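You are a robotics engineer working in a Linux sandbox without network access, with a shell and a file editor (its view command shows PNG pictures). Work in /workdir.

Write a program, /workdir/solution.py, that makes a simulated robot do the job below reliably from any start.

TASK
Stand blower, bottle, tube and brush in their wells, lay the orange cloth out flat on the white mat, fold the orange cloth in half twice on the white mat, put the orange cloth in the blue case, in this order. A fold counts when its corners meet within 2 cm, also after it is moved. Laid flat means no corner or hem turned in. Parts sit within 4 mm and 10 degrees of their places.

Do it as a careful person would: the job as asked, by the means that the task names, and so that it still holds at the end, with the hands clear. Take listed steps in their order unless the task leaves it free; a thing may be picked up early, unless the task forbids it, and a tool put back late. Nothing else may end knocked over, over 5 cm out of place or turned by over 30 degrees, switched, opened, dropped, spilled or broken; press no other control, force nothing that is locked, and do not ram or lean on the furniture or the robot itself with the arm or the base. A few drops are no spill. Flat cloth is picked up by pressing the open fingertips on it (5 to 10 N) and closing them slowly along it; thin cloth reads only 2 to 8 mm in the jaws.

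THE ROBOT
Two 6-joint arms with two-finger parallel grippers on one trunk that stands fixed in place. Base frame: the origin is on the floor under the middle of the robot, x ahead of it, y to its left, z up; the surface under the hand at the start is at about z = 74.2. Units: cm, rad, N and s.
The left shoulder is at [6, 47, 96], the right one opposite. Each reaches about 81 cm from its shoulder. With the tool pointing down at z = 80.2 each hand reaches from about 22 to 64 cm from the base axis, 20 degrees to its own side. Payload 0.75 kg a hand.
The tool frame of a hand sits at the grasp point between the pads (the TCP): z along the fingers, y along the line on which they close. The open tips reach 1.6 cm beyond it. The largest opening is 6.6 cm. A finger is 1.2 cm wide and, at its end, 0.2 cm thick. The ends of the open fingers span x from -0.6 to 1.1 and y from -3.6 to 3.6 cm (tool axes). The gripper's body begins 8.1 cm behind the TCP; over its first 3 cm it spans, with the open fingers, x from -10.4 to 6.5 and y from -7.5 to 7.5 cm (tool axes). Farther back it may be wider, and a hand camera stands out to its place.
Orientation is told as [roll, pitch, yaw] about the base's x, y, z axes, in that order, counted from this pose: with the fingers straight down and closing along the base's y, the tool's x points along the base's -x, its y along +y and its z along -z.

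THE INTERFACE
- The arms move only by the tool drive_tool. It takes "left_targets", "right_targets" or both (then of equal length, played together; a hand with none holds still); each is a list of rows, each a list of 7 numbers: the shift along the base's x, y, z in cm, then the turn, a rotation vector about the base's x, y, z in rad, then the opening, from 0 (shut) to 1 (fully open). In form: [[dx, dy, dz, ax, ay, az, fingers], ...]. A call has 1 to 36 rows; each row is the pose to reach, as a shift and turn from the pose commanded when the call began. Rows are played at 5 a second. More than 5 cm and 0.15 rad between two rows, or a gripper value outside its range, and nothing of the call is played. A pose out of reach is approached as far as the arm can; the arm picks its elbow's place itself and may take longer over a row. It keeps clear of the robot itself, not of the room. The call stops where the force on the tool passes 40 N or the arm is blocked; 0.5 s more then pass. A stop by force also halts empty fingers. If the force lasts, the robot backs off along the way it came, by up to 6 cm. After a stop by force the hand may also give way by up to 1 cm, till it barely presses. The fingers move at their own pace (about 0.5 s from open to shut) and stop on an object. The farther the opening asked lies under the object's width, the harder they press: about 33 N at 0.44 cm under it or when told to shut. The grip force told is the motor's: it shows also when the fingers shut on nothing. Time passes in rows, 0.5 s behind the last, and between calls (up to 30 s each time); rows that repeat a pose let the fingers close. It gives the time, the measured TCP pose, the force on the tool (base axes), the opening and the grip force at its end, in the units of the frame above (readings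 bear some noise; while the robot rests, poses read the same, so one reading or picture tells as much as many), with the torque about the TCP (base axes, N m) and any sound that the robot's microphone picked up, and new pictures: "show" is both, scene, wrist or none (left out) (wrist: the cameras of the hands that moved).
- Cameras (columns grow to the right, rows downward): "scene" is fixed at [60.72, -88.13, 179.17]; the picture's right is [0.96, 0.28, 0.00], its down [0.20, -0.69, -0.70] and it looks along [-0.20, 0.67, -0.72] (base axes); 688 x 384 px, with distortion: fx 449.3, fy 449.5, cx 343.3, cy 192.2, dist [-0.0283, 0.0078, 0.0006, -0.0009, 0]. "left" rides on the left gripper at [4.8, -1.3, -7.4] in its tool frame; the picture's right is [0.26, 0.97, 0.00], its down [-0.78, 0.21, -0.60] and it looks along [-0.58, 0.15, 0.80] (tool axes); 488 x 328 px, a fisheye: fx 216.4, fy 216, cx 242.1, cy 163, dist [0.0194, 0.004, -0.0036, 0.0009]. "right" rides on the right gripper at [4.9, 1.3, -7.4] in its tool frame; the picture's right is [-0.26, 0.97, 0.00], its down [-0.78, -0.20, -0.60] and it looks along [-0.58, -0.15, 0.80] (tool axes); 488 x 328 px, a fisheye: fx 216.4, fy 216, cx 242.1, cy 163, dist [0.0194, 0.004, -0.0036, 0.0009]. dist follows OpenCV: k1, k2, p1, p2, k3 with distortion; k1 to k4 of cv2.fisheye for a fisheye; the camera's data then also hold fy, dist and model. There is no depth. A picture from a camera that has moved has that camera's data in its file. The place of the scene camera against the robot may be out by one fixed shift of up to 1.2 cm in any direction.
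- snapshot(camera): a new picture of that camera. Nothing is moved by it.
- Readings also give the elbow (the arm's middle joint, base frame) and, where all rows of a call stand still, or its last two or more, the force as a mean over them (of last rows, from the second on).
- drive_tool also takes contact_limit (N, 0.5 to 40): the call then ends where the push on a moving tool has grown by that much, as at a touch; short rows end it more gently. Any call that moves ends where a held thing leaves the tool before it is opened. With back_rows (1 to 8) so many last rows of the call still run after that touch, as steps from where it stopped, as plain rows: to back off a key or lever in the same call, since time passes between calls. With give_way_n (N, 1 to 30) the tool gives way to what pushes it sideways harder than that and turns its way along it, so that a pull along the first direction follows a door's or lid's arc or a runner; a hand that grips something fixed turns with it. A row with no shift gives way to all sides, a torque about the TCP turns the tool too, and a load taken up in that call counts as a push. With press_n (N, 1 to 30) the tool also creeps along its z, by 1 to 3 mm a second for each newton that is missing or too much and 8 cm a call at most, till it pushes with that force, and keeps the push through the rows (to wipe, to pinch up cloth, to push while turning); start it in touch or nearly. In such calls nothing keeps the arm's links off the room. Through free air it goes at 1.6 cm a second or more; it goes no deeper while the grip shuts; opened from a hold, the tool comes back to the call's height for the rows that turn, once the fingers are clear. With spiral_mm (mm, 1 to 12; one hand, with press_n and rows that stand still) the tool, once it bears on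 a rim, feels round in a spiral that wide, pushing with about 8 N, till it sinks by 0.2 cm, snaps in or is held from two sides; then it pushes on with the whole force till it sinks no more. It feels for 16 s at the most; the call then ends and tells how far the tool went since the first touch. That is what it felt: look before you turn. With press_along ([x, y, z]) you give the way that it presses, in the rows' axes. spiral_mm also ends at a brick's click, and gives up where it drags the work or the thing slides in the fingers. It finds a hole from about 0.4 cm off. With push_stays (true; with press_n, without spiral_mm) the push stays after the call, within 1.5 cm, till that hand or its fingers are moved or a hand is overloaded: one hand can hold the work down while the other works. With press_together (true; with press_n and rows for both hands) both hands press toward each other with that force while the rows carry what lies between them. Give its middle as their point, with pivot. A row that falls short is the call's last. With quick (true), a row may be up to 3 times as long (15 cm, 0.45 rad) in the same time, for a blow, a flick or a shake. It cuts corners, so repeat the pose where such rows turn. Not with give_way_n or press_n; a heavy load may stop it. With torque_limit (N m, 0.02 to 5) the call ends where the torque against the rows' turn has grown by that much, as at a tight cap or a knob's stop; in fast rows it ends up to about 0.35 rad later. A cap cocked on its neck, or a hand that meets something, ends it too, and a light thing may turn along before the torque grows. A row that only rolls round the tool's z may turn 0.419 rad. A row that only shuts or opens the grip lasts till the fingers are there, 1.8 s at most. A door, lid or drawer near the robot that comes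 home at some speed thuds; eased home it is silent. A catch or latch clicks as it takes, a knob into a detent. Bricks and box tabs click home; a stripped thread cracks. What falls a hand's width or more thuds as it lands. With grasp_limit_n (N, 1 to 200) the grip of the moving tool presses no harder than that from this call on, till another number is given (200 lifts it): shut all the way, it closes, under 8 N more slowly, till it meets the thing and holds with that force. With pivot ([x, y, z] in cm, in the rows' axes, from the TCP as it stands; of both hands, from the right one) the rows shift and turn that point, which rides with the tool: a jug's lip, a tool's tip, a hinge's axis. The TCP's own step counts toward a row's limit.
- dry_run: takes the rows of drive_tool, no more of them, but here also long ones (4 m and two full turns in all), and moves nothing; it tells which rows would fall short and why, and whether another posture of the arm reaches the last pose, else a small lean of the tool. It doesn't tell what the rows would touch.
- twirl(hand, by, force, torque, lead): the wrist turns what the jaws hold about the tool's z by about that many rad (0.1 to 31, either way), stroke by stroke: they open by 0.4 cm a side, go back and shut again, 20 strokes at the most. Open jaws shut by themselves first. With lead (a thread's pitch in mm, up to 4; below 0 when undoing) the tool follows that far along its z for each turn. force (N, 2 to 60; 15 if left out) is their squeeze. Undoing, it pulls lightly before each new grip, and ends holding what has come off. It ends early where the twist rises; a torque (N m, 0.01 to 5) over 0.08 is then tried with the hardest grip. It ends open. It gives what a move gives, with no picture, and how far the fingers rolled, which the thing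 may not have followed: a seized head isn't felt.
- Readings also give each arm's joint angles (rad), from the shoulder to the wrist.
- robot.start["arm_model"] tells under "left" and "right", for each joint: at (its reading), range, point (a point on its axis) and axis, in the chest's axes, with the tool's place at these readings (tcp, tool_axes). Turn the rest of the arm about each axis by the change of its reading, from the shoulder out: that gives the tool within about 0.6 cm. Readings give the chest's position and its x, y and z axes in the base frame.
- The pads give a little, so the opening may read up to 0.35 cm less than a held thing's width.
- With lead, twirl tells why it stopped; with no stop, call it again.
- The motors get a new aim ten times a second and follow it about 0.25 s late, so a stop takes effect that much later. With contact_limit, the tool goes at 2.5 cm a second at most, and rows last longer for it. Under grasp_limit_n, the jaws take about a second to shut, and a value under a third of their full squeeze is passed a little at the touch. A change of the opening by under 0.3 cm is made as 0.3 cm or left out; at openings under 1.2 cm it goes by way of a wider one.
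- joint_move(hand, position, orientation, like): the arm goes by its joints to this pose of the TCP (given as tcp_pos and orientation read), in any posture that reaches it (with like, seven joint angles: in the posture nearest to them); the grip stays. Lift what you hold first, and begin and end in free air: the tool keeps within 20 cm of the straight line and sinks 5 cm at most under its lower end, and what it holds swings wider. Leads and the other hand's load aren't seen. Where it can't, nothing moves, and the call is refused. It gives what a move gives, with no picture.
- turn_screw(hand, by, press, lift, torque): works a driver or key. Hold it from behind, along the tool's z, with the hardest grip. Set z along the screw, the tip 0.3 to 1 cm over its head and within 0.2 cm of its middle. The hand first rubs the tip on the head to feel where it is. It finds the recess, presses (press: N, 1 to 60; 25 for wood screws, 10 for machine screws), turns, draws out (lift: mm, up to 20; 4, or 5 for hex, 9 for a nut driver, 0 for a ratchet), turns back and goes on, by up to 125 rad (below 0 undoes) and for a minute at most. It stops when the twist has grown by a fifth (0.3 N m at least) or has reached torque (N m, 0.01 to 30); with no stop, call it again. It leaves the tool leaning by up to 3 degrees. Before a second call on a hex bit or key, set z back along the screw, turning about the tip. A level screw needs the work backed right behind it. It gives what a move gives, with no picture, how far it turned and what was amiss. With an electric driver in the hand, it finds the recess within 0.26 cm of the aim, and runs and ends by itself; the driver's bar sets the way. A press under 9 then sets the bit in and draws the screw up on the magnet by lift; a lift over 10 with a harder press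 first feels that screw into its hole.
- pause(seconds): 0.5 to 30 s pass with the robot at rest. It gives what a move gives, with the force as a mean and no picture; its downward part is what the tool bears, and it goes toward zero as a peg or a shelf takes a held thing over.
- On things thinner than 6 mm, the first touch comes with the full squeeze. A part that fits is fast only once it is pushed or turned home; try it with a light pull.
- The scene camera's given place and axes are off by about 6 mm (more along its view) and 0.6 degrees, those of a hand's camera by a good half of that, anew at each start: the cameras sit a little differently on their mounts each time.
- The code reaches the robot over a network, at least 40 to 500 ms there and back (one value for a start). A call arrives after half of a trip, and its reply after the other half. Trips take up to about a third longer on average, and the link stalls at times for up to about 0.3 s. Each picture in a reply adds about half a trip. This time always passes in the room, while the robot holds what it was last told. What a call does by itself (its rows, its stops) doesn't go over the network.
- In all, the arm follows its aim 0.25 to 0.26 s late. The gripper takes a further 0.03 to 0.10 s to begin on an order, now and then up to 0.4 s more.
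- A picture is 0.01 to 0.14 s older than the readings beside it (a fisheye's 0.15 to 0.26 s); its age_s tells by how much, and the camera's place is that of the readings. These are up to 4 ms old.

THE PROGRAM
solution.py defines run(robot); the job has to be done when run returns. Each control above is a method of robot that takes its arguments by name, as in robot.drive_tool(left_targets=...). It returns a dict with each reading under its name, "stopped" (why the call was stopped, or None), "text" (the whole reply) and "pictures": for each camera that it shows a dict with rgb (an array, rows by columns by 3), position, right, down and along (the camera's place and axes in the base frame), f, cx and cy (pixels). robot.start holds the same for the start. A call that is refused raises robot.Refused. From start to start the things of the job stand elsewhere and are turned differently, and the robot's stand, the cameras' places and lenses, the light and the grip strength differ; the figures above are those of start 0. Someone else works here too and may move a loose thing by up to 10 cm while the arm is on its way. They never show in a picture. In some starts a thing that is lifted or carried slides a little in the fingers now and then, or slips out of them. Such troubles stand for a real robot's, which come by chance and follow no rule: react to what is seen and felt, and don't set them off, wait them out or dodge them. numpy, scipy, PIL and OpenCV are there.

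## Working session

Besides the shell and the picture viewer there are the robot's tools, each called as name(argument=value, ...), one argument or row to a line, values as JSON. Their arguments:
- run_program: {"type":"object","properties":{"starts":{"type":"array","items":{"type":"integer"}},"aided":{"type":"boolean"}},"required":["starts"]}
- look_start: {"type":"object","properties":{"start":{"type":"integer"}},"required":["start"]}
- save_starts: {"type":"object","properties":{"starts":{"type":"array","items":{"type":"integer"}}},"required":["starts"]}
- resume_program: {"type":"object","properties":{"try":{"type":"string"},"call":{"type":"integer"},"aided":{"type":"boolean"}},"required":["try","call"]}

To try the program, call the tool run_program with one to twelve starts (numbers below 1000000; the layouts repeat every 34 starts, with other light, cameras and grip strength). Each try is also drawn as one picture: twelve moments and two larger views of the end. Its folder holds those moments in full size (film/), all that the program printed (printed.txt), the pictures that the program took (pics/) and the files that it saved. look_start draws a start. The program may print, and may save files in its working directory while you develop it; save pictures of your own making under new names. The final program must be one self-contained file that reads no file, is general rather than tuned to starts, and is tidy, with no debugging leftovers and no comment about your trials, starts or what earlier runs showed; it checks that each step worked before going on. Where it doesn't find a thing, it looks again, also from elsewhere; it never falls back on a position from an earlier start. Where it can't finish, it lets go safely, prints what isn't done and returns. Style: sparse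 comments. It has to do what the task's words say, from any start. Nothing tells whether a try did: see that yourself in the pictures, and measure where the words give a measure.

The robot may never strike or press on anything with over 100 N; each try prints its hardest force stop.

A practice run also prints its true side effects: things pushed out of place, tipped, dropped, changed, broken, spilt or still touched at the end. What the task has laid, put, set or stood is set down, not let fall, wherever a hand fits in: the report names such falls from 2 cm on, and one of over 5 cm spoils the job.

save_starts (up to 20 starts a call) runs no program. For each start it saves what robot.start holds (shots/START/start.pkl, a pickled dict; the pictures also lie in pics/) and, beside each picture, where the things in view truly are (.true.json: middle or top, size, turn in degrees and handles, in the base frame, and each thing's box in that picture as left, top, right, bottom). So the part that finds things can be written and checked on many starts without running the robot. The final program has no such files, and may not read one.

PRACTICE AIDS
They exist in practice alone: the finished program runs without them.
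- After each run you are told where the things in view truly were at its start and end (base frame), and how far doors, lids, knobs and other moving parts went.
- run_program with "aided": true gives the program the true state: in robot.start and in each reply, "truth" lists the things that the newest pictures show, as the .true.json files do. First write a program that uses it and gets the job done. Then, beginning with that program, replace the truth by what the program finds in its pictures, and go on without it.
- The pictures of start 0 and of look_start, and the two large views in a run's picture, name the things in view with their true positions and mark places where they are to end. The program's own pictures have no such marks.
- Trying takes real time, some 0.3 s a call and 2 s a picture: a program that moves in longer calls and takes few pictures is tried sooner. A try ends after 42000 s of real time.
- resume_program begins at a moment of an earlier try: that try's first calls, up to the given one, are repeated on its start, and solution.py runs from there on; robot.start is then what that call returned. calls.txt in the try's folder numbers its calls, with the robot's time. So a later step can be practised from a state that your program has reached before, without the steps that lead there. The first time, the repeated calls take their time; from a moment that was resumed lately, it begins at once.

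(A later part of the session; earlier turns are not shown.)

View /workdir/v/a.png

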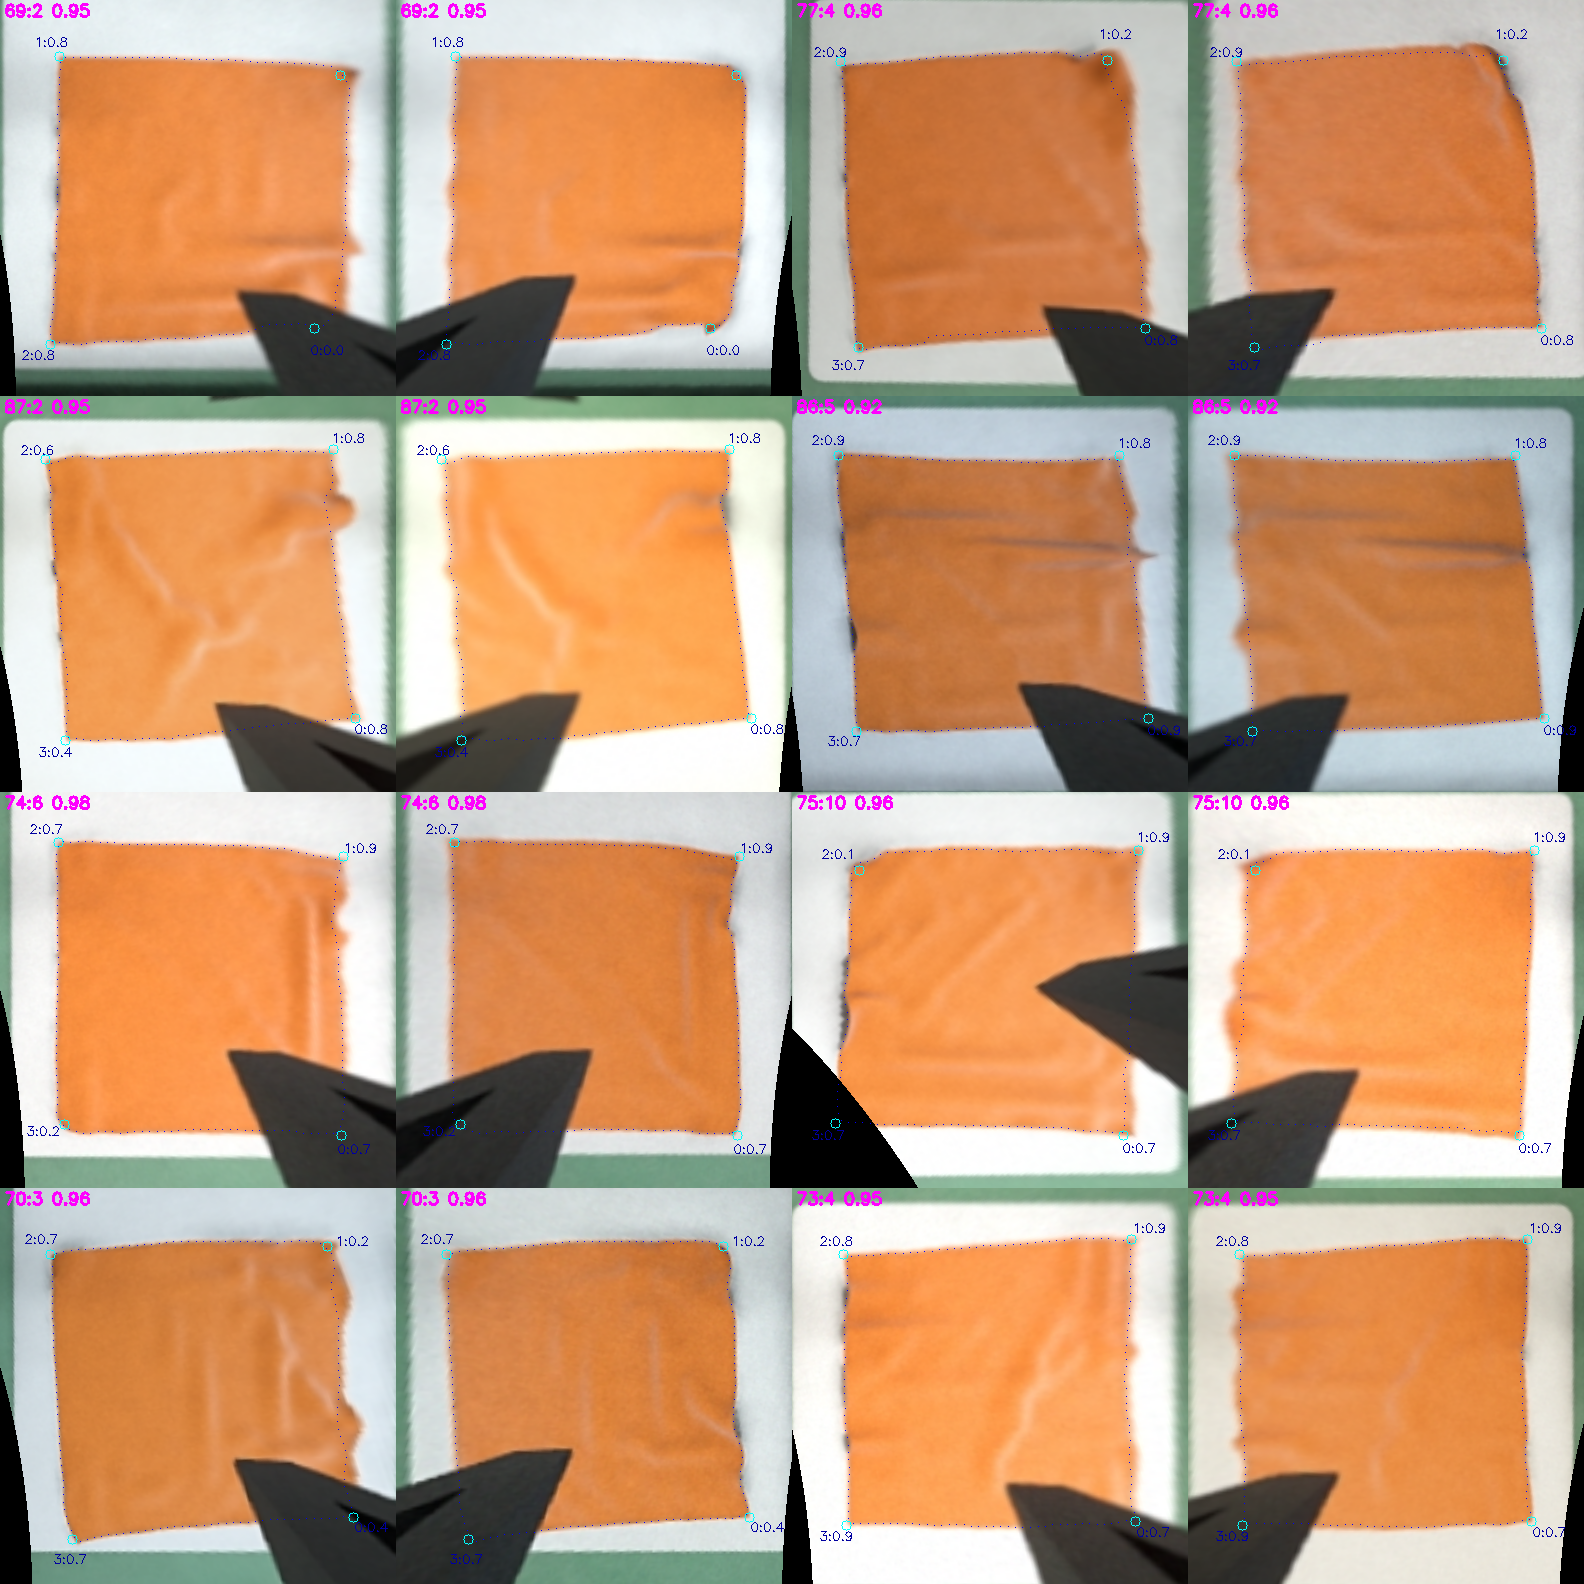

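```bash
cd /workdir && cat > t16.py <<'E'
from lib import *
import sys
S=load('runs/'+sys.argv[1]+'/shots'); ims=[]
if len(sys.argv)==2:
    for i,v in enumerate(S): print(i,v.t,v.tool[0],v.opening)
for i in sys.argv[2:]:
    v=S[int(i)]; rgb=v.rgb.astype(np.float32); w=warmth(cv2.GaussianBlur(rgb,(0,0),.7))>WARM
    g=np.log(cv2.GaussianBlur(rgb,(0,0),.8)+5); e=(g-cv2.GaussianBlur(g*w[...,None],(0,0),6)/(cv2.GaussianBlur(w.astype(np.float32),(0,0),6)[...,None]+1e-3))*1000+128
    ims+=[cv2.resize(x,None,fx=1.5,fy=1.5) for x in (rgb,np.where(w[...,None],e,0))]
if ims: sheet(ims,'v/a.png',2)
E
python3 t16.py 116_start79 | tail -n 36
```

```text
100 682.7 [ 35.54 -16.39 103.97] 6.36
101 718.6 [ 35.67  23.98 105.5 ] 6.59
102 718.6 [ 35.75 -14.69 105.32] 6.59
103 721.4 [34.86 17.29 85.68] 6.59
104 721.4 [33.75 -7.44 85.91] 6.59
105 751.8 [ 35.59  23.99 100.52] 6.59
106 751.8 [ 35.45  -7.73 100.16] 6.59
107 759.1 [40.48 -3.98 85.11] 6.59
108 774.0 [39.41 -3.97 76.16] 0.23
109 781.0 [28.24 -7.49 81.47] 6.59
110 789.6 [33.19 -2.77 78.15] 6.59
111 797.0 [28.84 -5.77 77.06] 0.23
112 797.0 [28.84 -5.77 77.06] 0.23
113 808.6 [30.02  9.45 89.2 ] 0.23
114 812.5 [32.46 -0.35 83.33] 0.23
115 815.1 [32.39 -4.47 79.35] 0.23
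116 817.3 [32.03 -6.41 76.92] 0.23
117 828.7 [32.06 -8.91 84.21] 1.99
118 838.4 [ 42.51 -31.28  89.92] 6.55
119 842.9 [35.98 13.6  94.72] 6.59
120 842.9 [ 36.17 -11.38  95.35] 6.55
121 851.2 [34.85 -6.47 85.79] 6.55
122 859.5 [35.36 -4.11 76.11] 0.47
123 861.9 [34.99 -1.28 80.44] 0.43
124 861.9 [34.99 -1.28 80.44] 0.43
125 879.1 [ 42.54 -31.48  89.79] 6.59
126 883.5 [37.81 12.39 94.85] 6.59
127 883.5 [ 38.1  -12.59  95.09] 6.59
128 891.5 [35.45 -8.85 85.87] 6.59
129 899.8 [35.78 -6.36 76.08] 0.39
130 902.1 [35.   -3.49 80.55] 0.39
131 902.1 [35.   -3.49 80.55] 0.39
132 912.0 [ 29.03 -32.95  76.48] 0.39
133 921.7 [ 42.74 -31.49  89.92] 6.59
134 925.4 [ 30.37 -30.86  88.36] 6.59
135 930.2 [ 27.8  -30.11  88.32] 6.59
```

```bash
cd /workdir && python3 t16.py 116_start79 109 117 121
```

```text
(no output)
```

View /workdir/v/a.png

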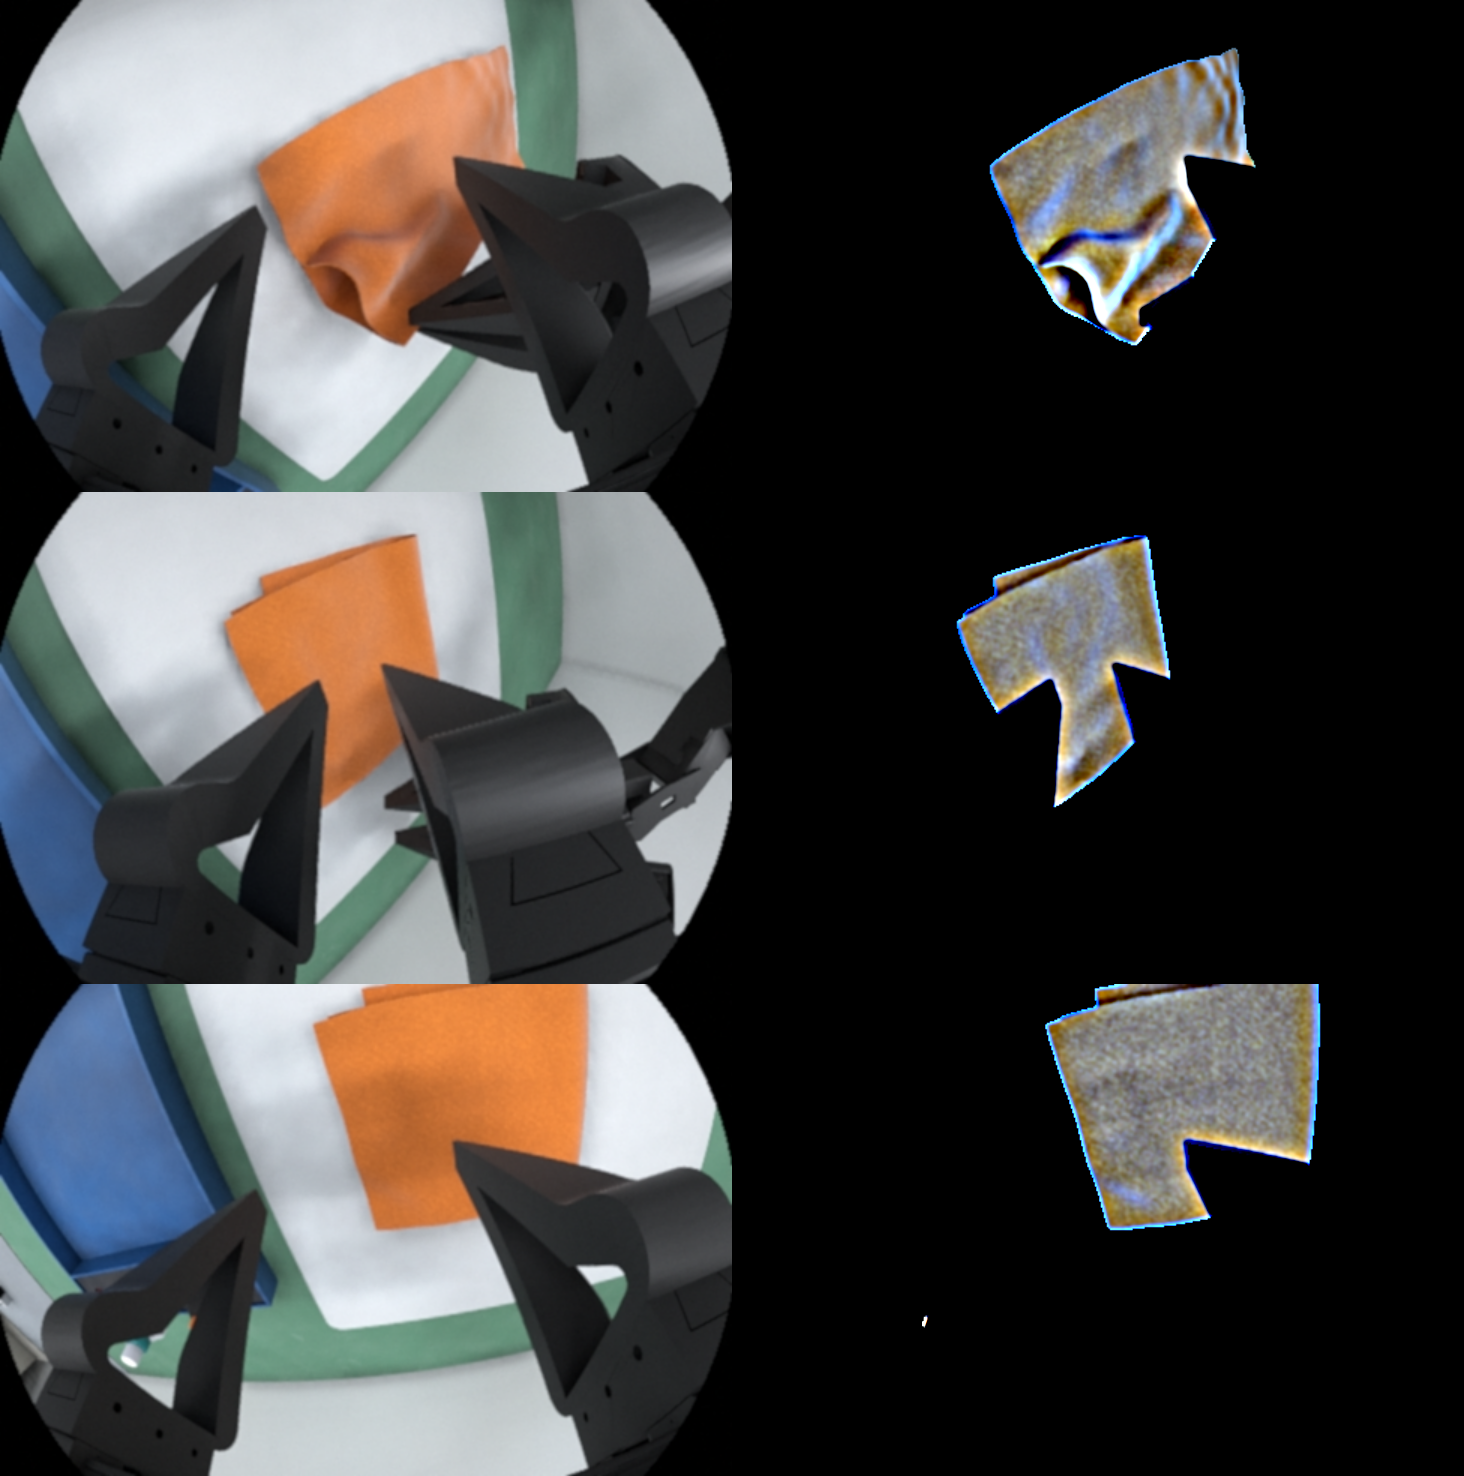

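```bash
cd /workdir && ls && wc -l src/*.py && cat build.sh && cat full.py
```

```text
both.py
brief.sh
build.sh
cal1.pkl
cal1.py
cal13.pkl
cal2.py
cam0.py
chain.py
cloth.py
dev.py
e1.py
e10.py
e11.py
e12.py
e13.py
e14.py
e15.py
e16.py
e17.py
e18.py
e19.py
e2.py
e20.py
e21.py
e22.py
e23.py
e24.py
e25.py
e26.py
e27.py
e28.py
e29.py
e3.py
e30.py
e31.py
e32.py
e33.py
e34.py
e35.py
e36.py
e37.py
e38.py
e39.py
e4.py
e40.py
e41.py
e42.py
e43.py
e44.py
e45.py
e46.py
e47.py
e48.py
e49.py
e5.py
e50.py
e51.py
e52.py
e53.py
e54.py
e55.py
e56.py
e57.py
e58.py
e6.py
e7.py
e8.py
e9.py
full.py
kin0.py
last.sh
lib.py
many.py
mont.py
multi.py
notes.py
pics
queue.json
runs
shots
show.sh
solution.py
src
src_bak1
src_bak10
src_bak11
src_bak2
src_bak3
src_bak4
src_bak5
src_bak6
src_bak7
src_bak8
src_bak9
start0
t.py
t10.py
t11.py
t12.py
t13.py
t14.py
t15.py
t16.py
t2.py
t3.py
t4.py
t5.py
t6.py
t7.py
t8.py
t9.py
v
   654 src/a_core.py
    90 src/b_survey.py
   227 src/c_things.py
   503 src/d_items.py
   129 src/e_outline.py
   413 src/f_cloth.py
   201 src/g_fold.py
    65 src/h_job.py
    15 src/z_run.py
  2297 total
#!/bin/bash
# usage: build.sh [experiment.py]
cd /workdir
if [ -n "$1" ]; then cat src/[a-y]_*.py dev.py "$1" > solution.py; else cat src/[a-z]_*.py | grep -v "#D$" > solution.py; fi
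cat src/[a-y]_*.py dev.py > lib.py
python3 -c "import ast;ast.parse(open('solution.py').read())"
ROUNDS=18
def run(robot):
    V['drag']=int(abs(robot.start['left_tcp_pos'][0])*100)%2; log('VARIANT',V)
    def body(c):
        try:
            c.calibrate(); c.calibrated=1; c.pack_items()
            c.park(*c.arms); checkpoint(c,'packed'); log('CALL',c.ncalls)
            c.pack_cloth(); c.park(*c.arms); log('DONE',c.reading['t'],c.ncalls)
        except Trouble as e:
            log('FAILED',traceback.format_exc()[-500:]); print('FAILED',e); c.let_go_of_all()
    record(Job,robot,body)
```

```bash
cd /workdir && cat src/f_cloth.py
```

```text
# ---------------------------------------------------------------- handling cloth

FOREARM = 30.3
HAND_BALLS = np.array([(-8, 0, -11, 2.5), (-4, 0, -11, 2.5), (4.5, 0, -9, 2.5), (0, 5, -10.5, 2.5), (0, -5, -10.5, 2.5),
                       (0, 0, -12, 3.5), (0, 0, -18, 4), (0, 0, -4.5, 2.5), (0, 0, -1, 1.5)])


def arms_gap(poses):
    """How near the two hands come to each other, or to the other's forearm."""
    balls = []
    for arm, (p, R) in poses.items():
        wrist = p + R @ TIP - HAND_LENGTH * R[:, 2]
        out = wrist - arm.shoulder
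        elbow = wrist - out / 2 + np.sqrt(max(FOREARM**2 - out @ out / 4, 0)) * unit(np.cross(out, np.cross(UP, out)))
        balls.append(np.r_[np.c_[p + HAND_BALLS[:, :3] @ R.T, HAND_BALLS[:, 3]], np.linspace([*wrist, 4.5], [*elbow, 4.5], 9)])
    a, b = balls
    return np.min(norm(a[:, None, :3] - b[:, :3]) - a[:, 3:] - b[:, 3])


class Grip:
    """Where the open fingertips come down on the cloth, the bearing on which they close, and how they shift meanwhile."""

    def __init__(self, point, closing, width, drift=np.zeros(3), lean=np.zeros(3), slope=0.0):
        self.point, self.closing, self.width = at_height(point, MAT_Z), closing, width
        self.drift, self.lean, self.slope = drift, lean, slope
        self.pose = None


class ClothHands(ItemHands):
    """Looks at the cloth, pinches it and lets go of it."""

    def __init__(self, robot):
        super().__init__(robot)
        self.cloth_at = self.outline = None
        self.misses = 0
        self.wary = True

    def cloth_views(self, centre, height, dip):
        """Pictures from two sides, by both hands where both get there."""
        poses = {arm: self.viewpoint(arm, centre, height, -arm.side * np.pi / 2 - bearing(centre - arm.shoulder), 0.7, dip)
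                 for arm in self.arms if abs(centre[1]) < 22}
        if poses and None not in poses.values() and arms_gap(poses) > 2:
            self.move({arm: [(at_height(arm.pose[0], max(arm.pose[0][2], 86)), arm.pose[1]), pose] for arm, pose in poses.items()},
                      dict.fromkeys(poses, 1.0), step=3.5, rest=2)
            return [self.look(arm) for arm in self.arms]
        arm = min(self.arms, key=lambda arm: norm(centre - arm.shoulder))
        return [view for swing in (0.6, -0.6) if (view := self.look_at(arm, centre, height - 5, swing + dip - 0.37))]

    def see_cloth(self, height=37.0):
        places = [self.cloth_at] + [self.mat.point(x, y) for x, y in ((-8, 35), (0, 0), (12, 35), (-5, -30))]
        for centre in [place for place in places if place is not None]:
            try:
                outline = Outline(self.cloth_views(centre, height, 0.37), centre)
                if norm((outline.centre - centre)[:2]) > 9:
                    outline = Outline(self.cloth_views(outline.centre, height, 0.37), outline.centre)
                if not outline.whole:
                    outline = Outline(outline.views + self.cloth_views(outline.centre, height, 0.62), outline.centre)
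            except Lost:
                continue
            self.cloth_at, self.outline = outline.centre, outline
            note(self, outline)  #D
            return outline
        raise Trouble("the cloth is nowhere to be seen")

    def can_take(self, arm, grip):
        pose = grip.pose = (arm.level_hand if grip.width else arm.hand)(grip.point, grip.closing, grip.lean)
        return (bool(pose) and self.room(pose) > 1 and hand_gap(pose, grip.width, self.obstacles()) > 0.5
                and arm.reaches(pose, (pose[0] + 5 * UP, pose[1])))

    def bear_down(self, rows, press=4, **options):
        """Plays rows of (shift, opening) while the fingertips press on the table."""
        targets = {arm.name + "_targets": [[*map(float, shift), 0.0, 0.0, 0.0, float(grip)] for shift, grip in steps]
                   for arm, steps in rows.items()}
        for arm, steps in rows.items():
            arm.grip = steps[-1][1]
        return self.call("drive_tool", **targets, press_n=press, press_along=[0, 0, -1], **options)["stopped"]

    def land(self, arms, press=4):
        for _ in range(5):
            before = {arm: arm.tip[2] for arm in arms}
            self.bear_down({arm: [(np.zeros(3), arm.grip)] * 4 for arm in arms}, press)
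            if all(before[arm] - arm.tip[2] < 0.04 or arm.force[2] > press + 1.5 for arm in arms):
                break

    def hover(self, grips):
        """Brings the hands over their grips and sees whether the cloth is still there."""
        if len(grips) == 1:
            self.take_turn(*grips)
        goals = {arm: (grip.pose[0] + 10 * UP, grip.pose[1]) for arm, grip in grips.items()}
        ways = [arm.sweep(arm.pose, goal, np.linspace(0.1, 0.9, 9)) for arm, goal in goals.items()]
        if len(grips) == 2 and min(arms_gap(dict(zip(goals, poses))) for poses in zip(*ways)) < 1.5:
            self.park(*grips)
            self.move({arm: [(arm.shoulder + (aside := rot(0.4 * arm.side * UP)) @ (p - arm.shoulder) + 5 * UP, aside @ R)]
                       for arm, (p, R) in goals.items()}, step=3)
        self.move({arm: [goal] for arm, goal in goals.items()}, dict.fromkeys(grips, 1.0), step=3)
        self.wary = not (self.wary and any(self.outline.moved_in(self.look(arm)) for arm in grips))
        if not self.wary:
            raise Lost("the cloth is not where it was")

    def touch_down(self, grips, press):
        """Presses the fingertips, both bearing alike, on the cloth."""
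        tips = {arm: grip.point + abs(grip.slope) * grip.width / 2 * UP for arm, grip in grips.items()}
        axes = {arm: rot(grip.slope * heading(grip.closing - np.pi / 2)) @ grip.pose[1] for arm, grip in grips.items()}

        def above(height):
            return {arm: [(tips[arm] + height * UP - axes[arm] @ TIP, axes[arm])] for arm in grips}

        for _ in range(3):
            self.move(above(2.5), {arm: grip.width / FULL_OPEN for arm, grip in grips.items()}, step=2)
            self.move(above(0.5), step=1.2)
            self.land(grips, press)
            miss = {arm: at_height(arm.tip - grip.point, 0.0) for arm, grip in grips.items()}
            log("  down", *[np.r_[miss[a][:2], slope(a), a.tip[2], a.force[2]] for a in grips])  #D
            tilt = {arm: (arm.slope - grip.slope) * (grip.width > 0) for arm, grip in grips.items()}
            if all(abs(tilt[arm]) < 0.014 + 0.15 * abs(grip.slope) and norm(miss[arm]) < (0.4 if grip.width else 1.0) for arm, grip in grips.items()):
                return
            for arm in grips:
                tips[arm] = tips[arm] - 0.8 * miss[arm]
                axes[arm] = rot(0.8 * tilt[arm] * np.cross(UP, axes[arm][:, 1])) @ axes[arm]

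    def pinch(self, grips, press=4, squeeze=15, thickness=0.07):
        self.touch_down(grips, press)
        shares = np.r_[np.linspace(0, 1, 7)[1:], 1, 1]
        for _ in range(4):
            gaps = {arm: arm.opening * (arm.opening > 1.2) for arm in grips}
            stopped = self.bear_down({arm: [(s * gaps[arm] / grip.width * grip.drift, (1 - s) * gaps[arm] / FULL_OPEN) for s in shares]
                                      for arm, grip in grips.items()}, press, grasp_limit_n=squeeze)
            log("  closing", stopped, [(a.opening, self.reading[a.name + "_grasp_force"]) for a in grips])  #D
            if not stopped:
                break
        self.call("pause", seconds=1.0)
        rel(self, "  pinched")  #D
        if any(arm.opening < thickness for arm in grips):
            self.misses += 1
            self.unpinch(grips)
            raise Lost("the cloth did not come between the fingers")

    def unpinch(self, grips):
        """Opens the fingers on the table, so that they draw the pinched place smooth again."""
        self.land(grips, 3)
        shares = np.r_[np.linspace(0, 1, 7)[1:], 1]
        rows = {}
        for arm, grip in grips.items():
            back = -rot(UP * (arm.closing - grip.closing)) @ grip.drift
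            rows[arm] = [(s * back, s * grip.width / FULL_OPEN) for s in shares]
        self.bear_down(rows, 3, grasp_limit_n=200)
        self.lift_off(grips)

    def lift_off(self, arms):
        self.move({arm: [(arm.pose[0] + 6 * UP, arm.pose[1])] for arm in arms}, step=1.5)

    def release(self, sweeps, leans=None):
        """Opens a little and smooths the pinched place down along each hand's sweep."""
        self.fingers(dict.fromkeys(sweeps, 0.3), grasp_limit_n=200)
        self.trace({arm: [(arm.tip + sweep + rise * UP, arm.closing) for rise in (0, 7)] for arm, sweep in sweeps.items()},
                   step=1.0, leans=leans)

    def draw(self, routes, **options):
        """Moves hands that hold cloth."""
        stopped = self.trace(routes, **options)
        if stopped or any(arm.opening < 0.04 for arm in routes):
            log("  draw", stopped, [a.opening for a in routes])  #D
            raise Lost("the cloth has slipped")

    def drop_safely(self):
        """Lays down on the mat whatever cloth is still in a hand."""
        holding = [arm for arm in self.arms if arm.grip == 0 and arm.opening > 0.04]
        empty = [arm for arm in self.arms if arm not in holding]
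        if empty:
            self.park(*empty)
            self.fingers(dict.fromkeys(empty, 1.0), grasp_limit_n=200)
        if holding:
            middle = np.mean([arm.tip for arm in holding], 0)
            high = max(middle[2], MAT_Z + 14)
            for x, y in ((-8, 2), (-2, 8), (0, 14)):
                place = self.mat.point(x, y * sum(arm.side for arm in holding), 1.5)
                stations = at_height(middle, high), at_height(place, high), place
                with contextlib.suppress(OutOfReach):
                    self.trace({arm: [(arm.tip + station - middle, arm.closing) for station in stations] for arm in holding})
                    break
            else:
                self.move({arm: [(at_height(arm.pose[0], high), arm.pose[1])]
                           + [arm.radial_hand(self.mat.point(-5, 12 * arm.side, z)) for z in (14, 1.5)] for arm in holding})
            self.fingers(dict.fromkeys(holding, 0.6), grasp_limit_n=200)
            self.lift_off(holding)
            self.cloth_at = self.mat.point(-4, 0)


# ---------------------------------------------------------------- spreading the cloth

# a swing that throws the hanging cloth out behind the hands: how far they are short of their goal, and how high
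SWING = (19, 31.5), (31, 31.5), (20, 25), (15, 15), (11, 11), (6, 7)
RAISING = (8, 0), (20, 0.3), (28, 0.65), (33, 1)


class Hang:
    """Where both hands are while the cloth hangs between them, to be laid down away from the robot (way 1) or towards it (-1)."""

    def __init__(self, mat, grips, turns, way):
        self.mat, self.grips, self.turns, self.way = mat, grips, turns, way
        left, right = (grip.point + grip.drift for grip in grips.values())
        self.first, self.half = (left + right) / 2, norm(left - right) / 2 - 0.5
        self.skew, self.aside = wrap(bearing(left - right) - np.pi / 2 - mat.yaw), 0.0

    def at(self, x, z, share=1.0):
        """Each hand's point and closing, this share of the way from the grips to a hem held at x across the mat."""
        centre = at_height(self.first + share * (self.mat.point(x, self.aside) - self.first), MAT_Z + z)
        across = heading(self.mat.yaw + np.pi / 2 + (1 - share) * self.skew)
        places = {}
        for arm, grip in self.grips.items():
            inset = 1.3 + (grip.width - 0.6) * np.cos(grip.closing + self.turns[arm] - self.mat.yaw) ** 2
            places[arm] = (centre + arm.side * self.half * across - share * self.way * inset * self.mat.R[:, 0],
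                           grip.closing + share * self.turns[arm])
        return places

    def poses(self, *place):
        return {arm: arm.hand(*hold) for arm, hold in self.at(*place).items()}

    def keep_off(self, balls, end):
        """Shifts the lay to the left till the right hand stays clear of these balls."""
        arm = [*self.grips][1]
        for self.aside in np.arange(0, 8, 0.5):
            holds = [(self.at(end - back * self.way, z)[arm], out) for back, z, out in ((11, 9, 0), (6, 6, 0), (0, 0, 3))]
            if all(hand_gap(arm.hand(point - out * self.mat.R[:, 1], closing), 4.0, balls) > 0 for (point, closing), out in holds):
                return

    def gap(self):
        return min(arms_gap({arm: grip.pose for arm, grip in self.grips.items()}), arms_gap(self.poses(-16, 0)) - 4 * (self.half > 10.5),
                   *[arms_gap(self.poses(0, z, share)) for z, share in RAISING])


class Spreader(ClothHands):
    """Hangs the cloth by its likeliest corners and lays it down, again and again, till it lies flat."""

    stale = 0  # how often a nearly flat cloth has been laid again without being turned

    def corner_grips(self, arm, outline, vertex, toward):
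        """Ways to pinch a vertex. Cloth rises in a fold when the fingers close along a hem; on the bias it only shrinks."""
        width = 3.6 + 0.7 * (self.misses % 3)
        grips = []
        for way in sorted(vertex.ways, key=lambda way: -way @ toward, reverse=self.misses % 2 == 1):
            inward = np.cross(UP, way) * np.sign(cross(vertex.outward, way))
            point = vertex.point + (width / 2 + 0.7 + 1.3 / np.tan(np.clip(vertex.angle, 0.7, 1.8))) * way + 1.3 * inward
            grips += [Grip(point, bearing(way) + flip, width, width / 2 * way) for flip in (0, np.pi)]
        for skew in np.arange(1, 13) * np.pi / 6 + np.pi / 3:
            grips.append(Grip(vertex.point - 3.4 * vertex.outward, bearing(vertex.outward) + skew, 5.2))
        for rank, grip in enumerate(grips):
            grip.rank = min(rank // 2, 3)
            if outline.depth(grip.point)[0] > 0.6 and self.case.gap(grip.point) > 4 and self.can_take(arm, grip):
                yield grip

    @staticmethod
    def twist(arm, point, closing):
        return wrap(closing - np.pi / 2 - bearing(point - arm.shoulder))

    def turns_freely(self, arm, grip, stations):
        """Whether the wrist can follow to these (point, turn)."""
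        start = self.twist(arm, grip.point, grip.closing) + bearing(grip.point - arm.shoulder)
        return all(abs(start + turn - bearing(point - arm.shoulder)) < 2.65 for point, turn in [(grip.point, 0)] + stations)

    def drape(self, outline, vertex):
        """The left hand hangs the cloth by one corner and draws it out across the mat; gives whether it could."""
        arm = self.left
        end = next((p for y in np.arange(-11, 10) if norm(((p := self.mat.point(-6, y)) - arm.shoulder)[:2]) < 66), self.mat.point(-6, 10))
        start = self.mat.point(-6, min(self.mat.local(end)[1] + 55, 47))
        turn = wrap(self.mat.yaw - np.pi / 2 - bearing(vertex.outward))
        for grip, turn in itertools.product(self.corner_grips(arm, outline, vertex, -vertex.outward), (turn, turn - 2 * np.pi * np.sign(turn))):
            early = turn - np.clip(turn, -1, 1)
            if self.turns_freely(arm, grip, [(start, early), (end, turn)]):
                break
        else:
            return False
        log("drape", outline.vertices.index(vertex), grip.rank, self.mat.local(grip.point), grip.closing, turn)  #D
        self.hover({arm: grip})
        self.pinch({arm: grip})
        early, late, way = grip.closing + early, grip.closing + turn, unit(end - start)
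        self.draw({arm: [(grip.point + 12 * UP, grip.closing), (start + 42 * UP, early)]}, step=2.5)
        self.cloth_at = end - 17 * way
        self.draw({arm: [(start + 4 * way + 36 * UP, early), (start + 22 * way + 25 * UP, late),
                         (end - 7 * way + 4 * UP, late), (end + 0.6 * UP, late)]})
        self.unpinch({arm: grip})
        return True

    def lay_plan(self, outline, a, b):
        """How the left hand takes vertex a and the right hand b, or None."""
        line = b.point - a.point
        turn = wrap(self.mat.yaw - np.pi / 2 - bearing(line))
        if abs(turn) > 1.9:
            return None
        way = -np.sign(cross(line, outline.centre - a.point))
        options, turns = [], {}
        for arm, vertex in zip(self.arms, (a, b)):
            turns[arm] = turn + np.clip(wrap(self.mat.yaw + np.arctan2(arm.side, way) - bearing(vertex.outward) - turn), -1.2, 1.2)
            stations = [(self.mat.point(x, 11 * arm.side), turns[arm]) for x in (-20, 15)]
            options.append([grip for grip in self.corner_grips(arm, outline, vertex, arm.side * line) if self.turns_freely(arm, grip, stations)][:4])
        hangs = [Hang(self.mat, dict(zip(self.arms, grips)), turns, way) for grips in itertools.product(*options)]
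        return min([hang for hang in hangs if hang.gap() > 1.5], default=None,
                   key=lambda hang: sum(grip.rank for grip in hang.grips.values()) - 0.1 * min(hang.gap(), 8))

    def lay(self, hang, taut):
        """Swings the cloth out and lays it down. The hands come down inwards, which keeps the held corners from turning
        under, and then open on the mat while they draw the hem straight."""
        def along(*places, **options):
            self.draw({arm: [hang.at(*place)[arm] for place in places] for arm in self.arms}, **options)

        grips, way, across = hang.grips, hang.way, self.mat.R[:, 1]
        self.hover(grips)
        self.pinch(grips)
        self.cloth_at = self.mat.centre
        along(*[(0, z, share) for z, share in RAISING])
        while hang.half < 17 and not taut:
            hang.half += 0.6
            along((0, 33), step=0.5)
            reached, pull = (self.left.tip - self.right.tip) @ across / 2, (self.right.force - self.left.force) @ across / 2
            log("   pull", hang.half, reached, pull)  #D
            if pull > 9 or (pull > 3 and reached < hang.half - 0.25):
                hang.half = reached - 0.5
                break
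        near, far = max(STAND_X + 4.5 - self.mat.centre[0], -28), min(66.5 - self.mat.centre[0], FAR_WALL - 9)
        end = min(15, far - 1) if way > 0 else -16
        hang.keep_off(self.obstacles(), end)
        along((end - 7 * way, 31.5), rest=4)
        swing = [hang.poses(np.clip(end - back * way, near, far), z) for back, z in SWING]
        self.follow({arm: [poses[arm] for poses in swing] for arm in grips}, rest=0, quick=True)
        along((end - 2 * way, 4), (end, 2.8))
        hang.half -= np.clip((arms_gap(hang.poses(end, 0)) - 1) / 2, 0, 2)
        along((end, 0.6), step=0.8)
        self.land(grips, 2)
        self.bear_down({arm: [(5 * share * arm.side * across, min(1, 1.5 * share) * grip.width / FULL_OPEN)
                              for share in np.r_[np.linspace(0.1, 1, 10), 1]] for arm, grip in grips.items()}, 2, grasp_limit_n=200)
        self.lift_off(grips)

    def haul(self, outline):
        """Lifts the cloth by any place that a hand can take and brings it to the mat."""
        inside = outline.grid.xy[::14, ::14][outline.mask[::14, ::14]]
        places = sorted(at_height(inside, MAT_Z), key=lambda place: norm(place - outline.centre))
        for place, arm, swing in itertools.product(places, self.arms, (0, 0.7, -0.7, 1.4, -1.4)):
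            grip = Grip(place, bearing(place - arm.shoulder) + np.pi / 2 + swing, 5.0)
            if outline.depth(place)[0] > 2 and self.can_take(arm, grip) and hand_gap(grip.pose, grip.width, self.case.spheres()) > 0.5:
                log("haul", arm.name, place)  #D
                self.hover({arm: grip})
                self.pinch({arm: grip}, press=7)
                self.draw({arm: [(place + 32 * UP, grip.closing)]})
                return self.drop_safely()
        raise Trouble("the cloth is out of reach")

    def stroke_starts(self, arm, corner, outward, inward):
        """Where the shut fingers can come down to stroke along a hem and off its corner."""
        for inset, lean, roll in itertools.product((0.9, 2.0, 3.5), (0, 0.3, -0.3), (0, np.pi)):
            start, end = (Grip(corner + inset * inward - back * outward, bearing(outward) + roll, 0.0, lean=-lean * outward)
                          for back in (5.5, -2.0))
            if self.can_take(arm, start) and self.can_take(arm, end):
                yield start

    def smooth(self, outline):
        """Along each hem that lies short, one hand pins it while the other strokes the creases out, and then the other way round."""
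        corners = outline.quad()
        for first, second in ((1, 2), (0, 3), (1, 0), (3, 2)):
            ends = dict(zip((self.right, self.left), corners[[first, second]]))
            lack, middle = SIDE - norm(corners[first] - corners[second]), corners[[first, second]].mean(0)
            if lack < 0.9:
                continue
            ways = {arm: unit(end - middle) for arm, end in ends.items()}
            starts = [self.stroke_starts(arm, end, ways[arm], unit(corners.mean(0) - middle)) for arm, end in ends.items()]
            grips = next((dict(zip(ends, pair)) for pair in itertools.product(*starts)
                          if arms_gap({arm: grip.pose for arm, grip in zip(ends, pair)}) > 2), None)
            log("  stroke", first, second, lack, bool(grips))  #D
            for pin, arm in itertools.permutations(grips or ()):
                self.wary = False
                self.hover(grips)
                self.touch_down(grips, 2)
                self.bear_down({pin: [(np.zeros(3), 0.0)] * 4}, 14, push_stays=True)
                self.bear_down({arm: [(run * ways[arm], 0.0) for run in np.linspace(0.7, 7.5, 11)]}, 2)
                rel(self, "   stroked")  #D
                self.lift_off(grips)

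    def pair_score(self, outline, a, b):
        """How much is to be gained by holding two vertices, and whether they are seen to be the ends of a straight hem."""
        line = b.point - a.point
        apart = norm(line)
        in_line = min(max(way @ line for way in a.ways), -min(way @ line for way in b.ways)) > 0.96 * apart
        hem = in_line and abs(apart - SIDE) < 2
        depths = cross(unit(line), outline.grid.xy[outline.mask] - a.point[:2])
        beyond = np.mean(depths > 0)
        score = (a.score + 0.15) * (b.score + 0.15) * np.exp(-abs(apart - SIDE) / 15 - min(beyond, 1 - beyond) / 0.25)
        if hem:
            # the swing opens what is turned in at the far end, but not along the sides
            filled = np.sum(np.abs(depths) < 24) * outline.grid.step**2 / (24 * SIDE)
            score *= 3 + 6 * min(filled, 1) ** 10
        if apart > SIDE + 2 and outline.area > 380:
            score *= 0.25
        if abs(line @ self.mat.R[:, 1]) > 0.7 * apart:
            score *= 0.3**self.stale
        return score * (1 if beyond > 0.5 else 2), hem

    def spread_once(self, outline):
        couples = [(a, b) for a, b in itertools.permutations(outline.vertices, 2) if norm(a.point - b.point) > 15 and outline.area > 260]
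        for (score, hem), a, b in sorted([(self.pair_score(outline, a, b), a, b) for a, b in couples], key=lambda option: -option[0][0]):
            hang = self.lay_plan(outline, a, b)
            if hang:
                log("lay", outline.vertices.index(a), outline.vertices.index(b), score, hem, [g.rank for g in hang.grips.values()], hang.skew, hang.way, self.stale)  #D
                if self.stale == 3:
                    hang.way = -hang.way
                self.lay(hang, hem)
                self.stale = (self.stale + 1) % 4 if outline.area > 650 and abs(hang.skew) < 0.8 else 0
                return
        vertices = outline.vertices if self.case.gap(outline.centre) > 0 else []
        for vertex in sorted(vertices, key=lambda v: -(v.score + 0.2) * norm(v.point - outline.centre) ** 2):
            if self.drape(outline, vertex):
                return
        self.haul(outline)
```

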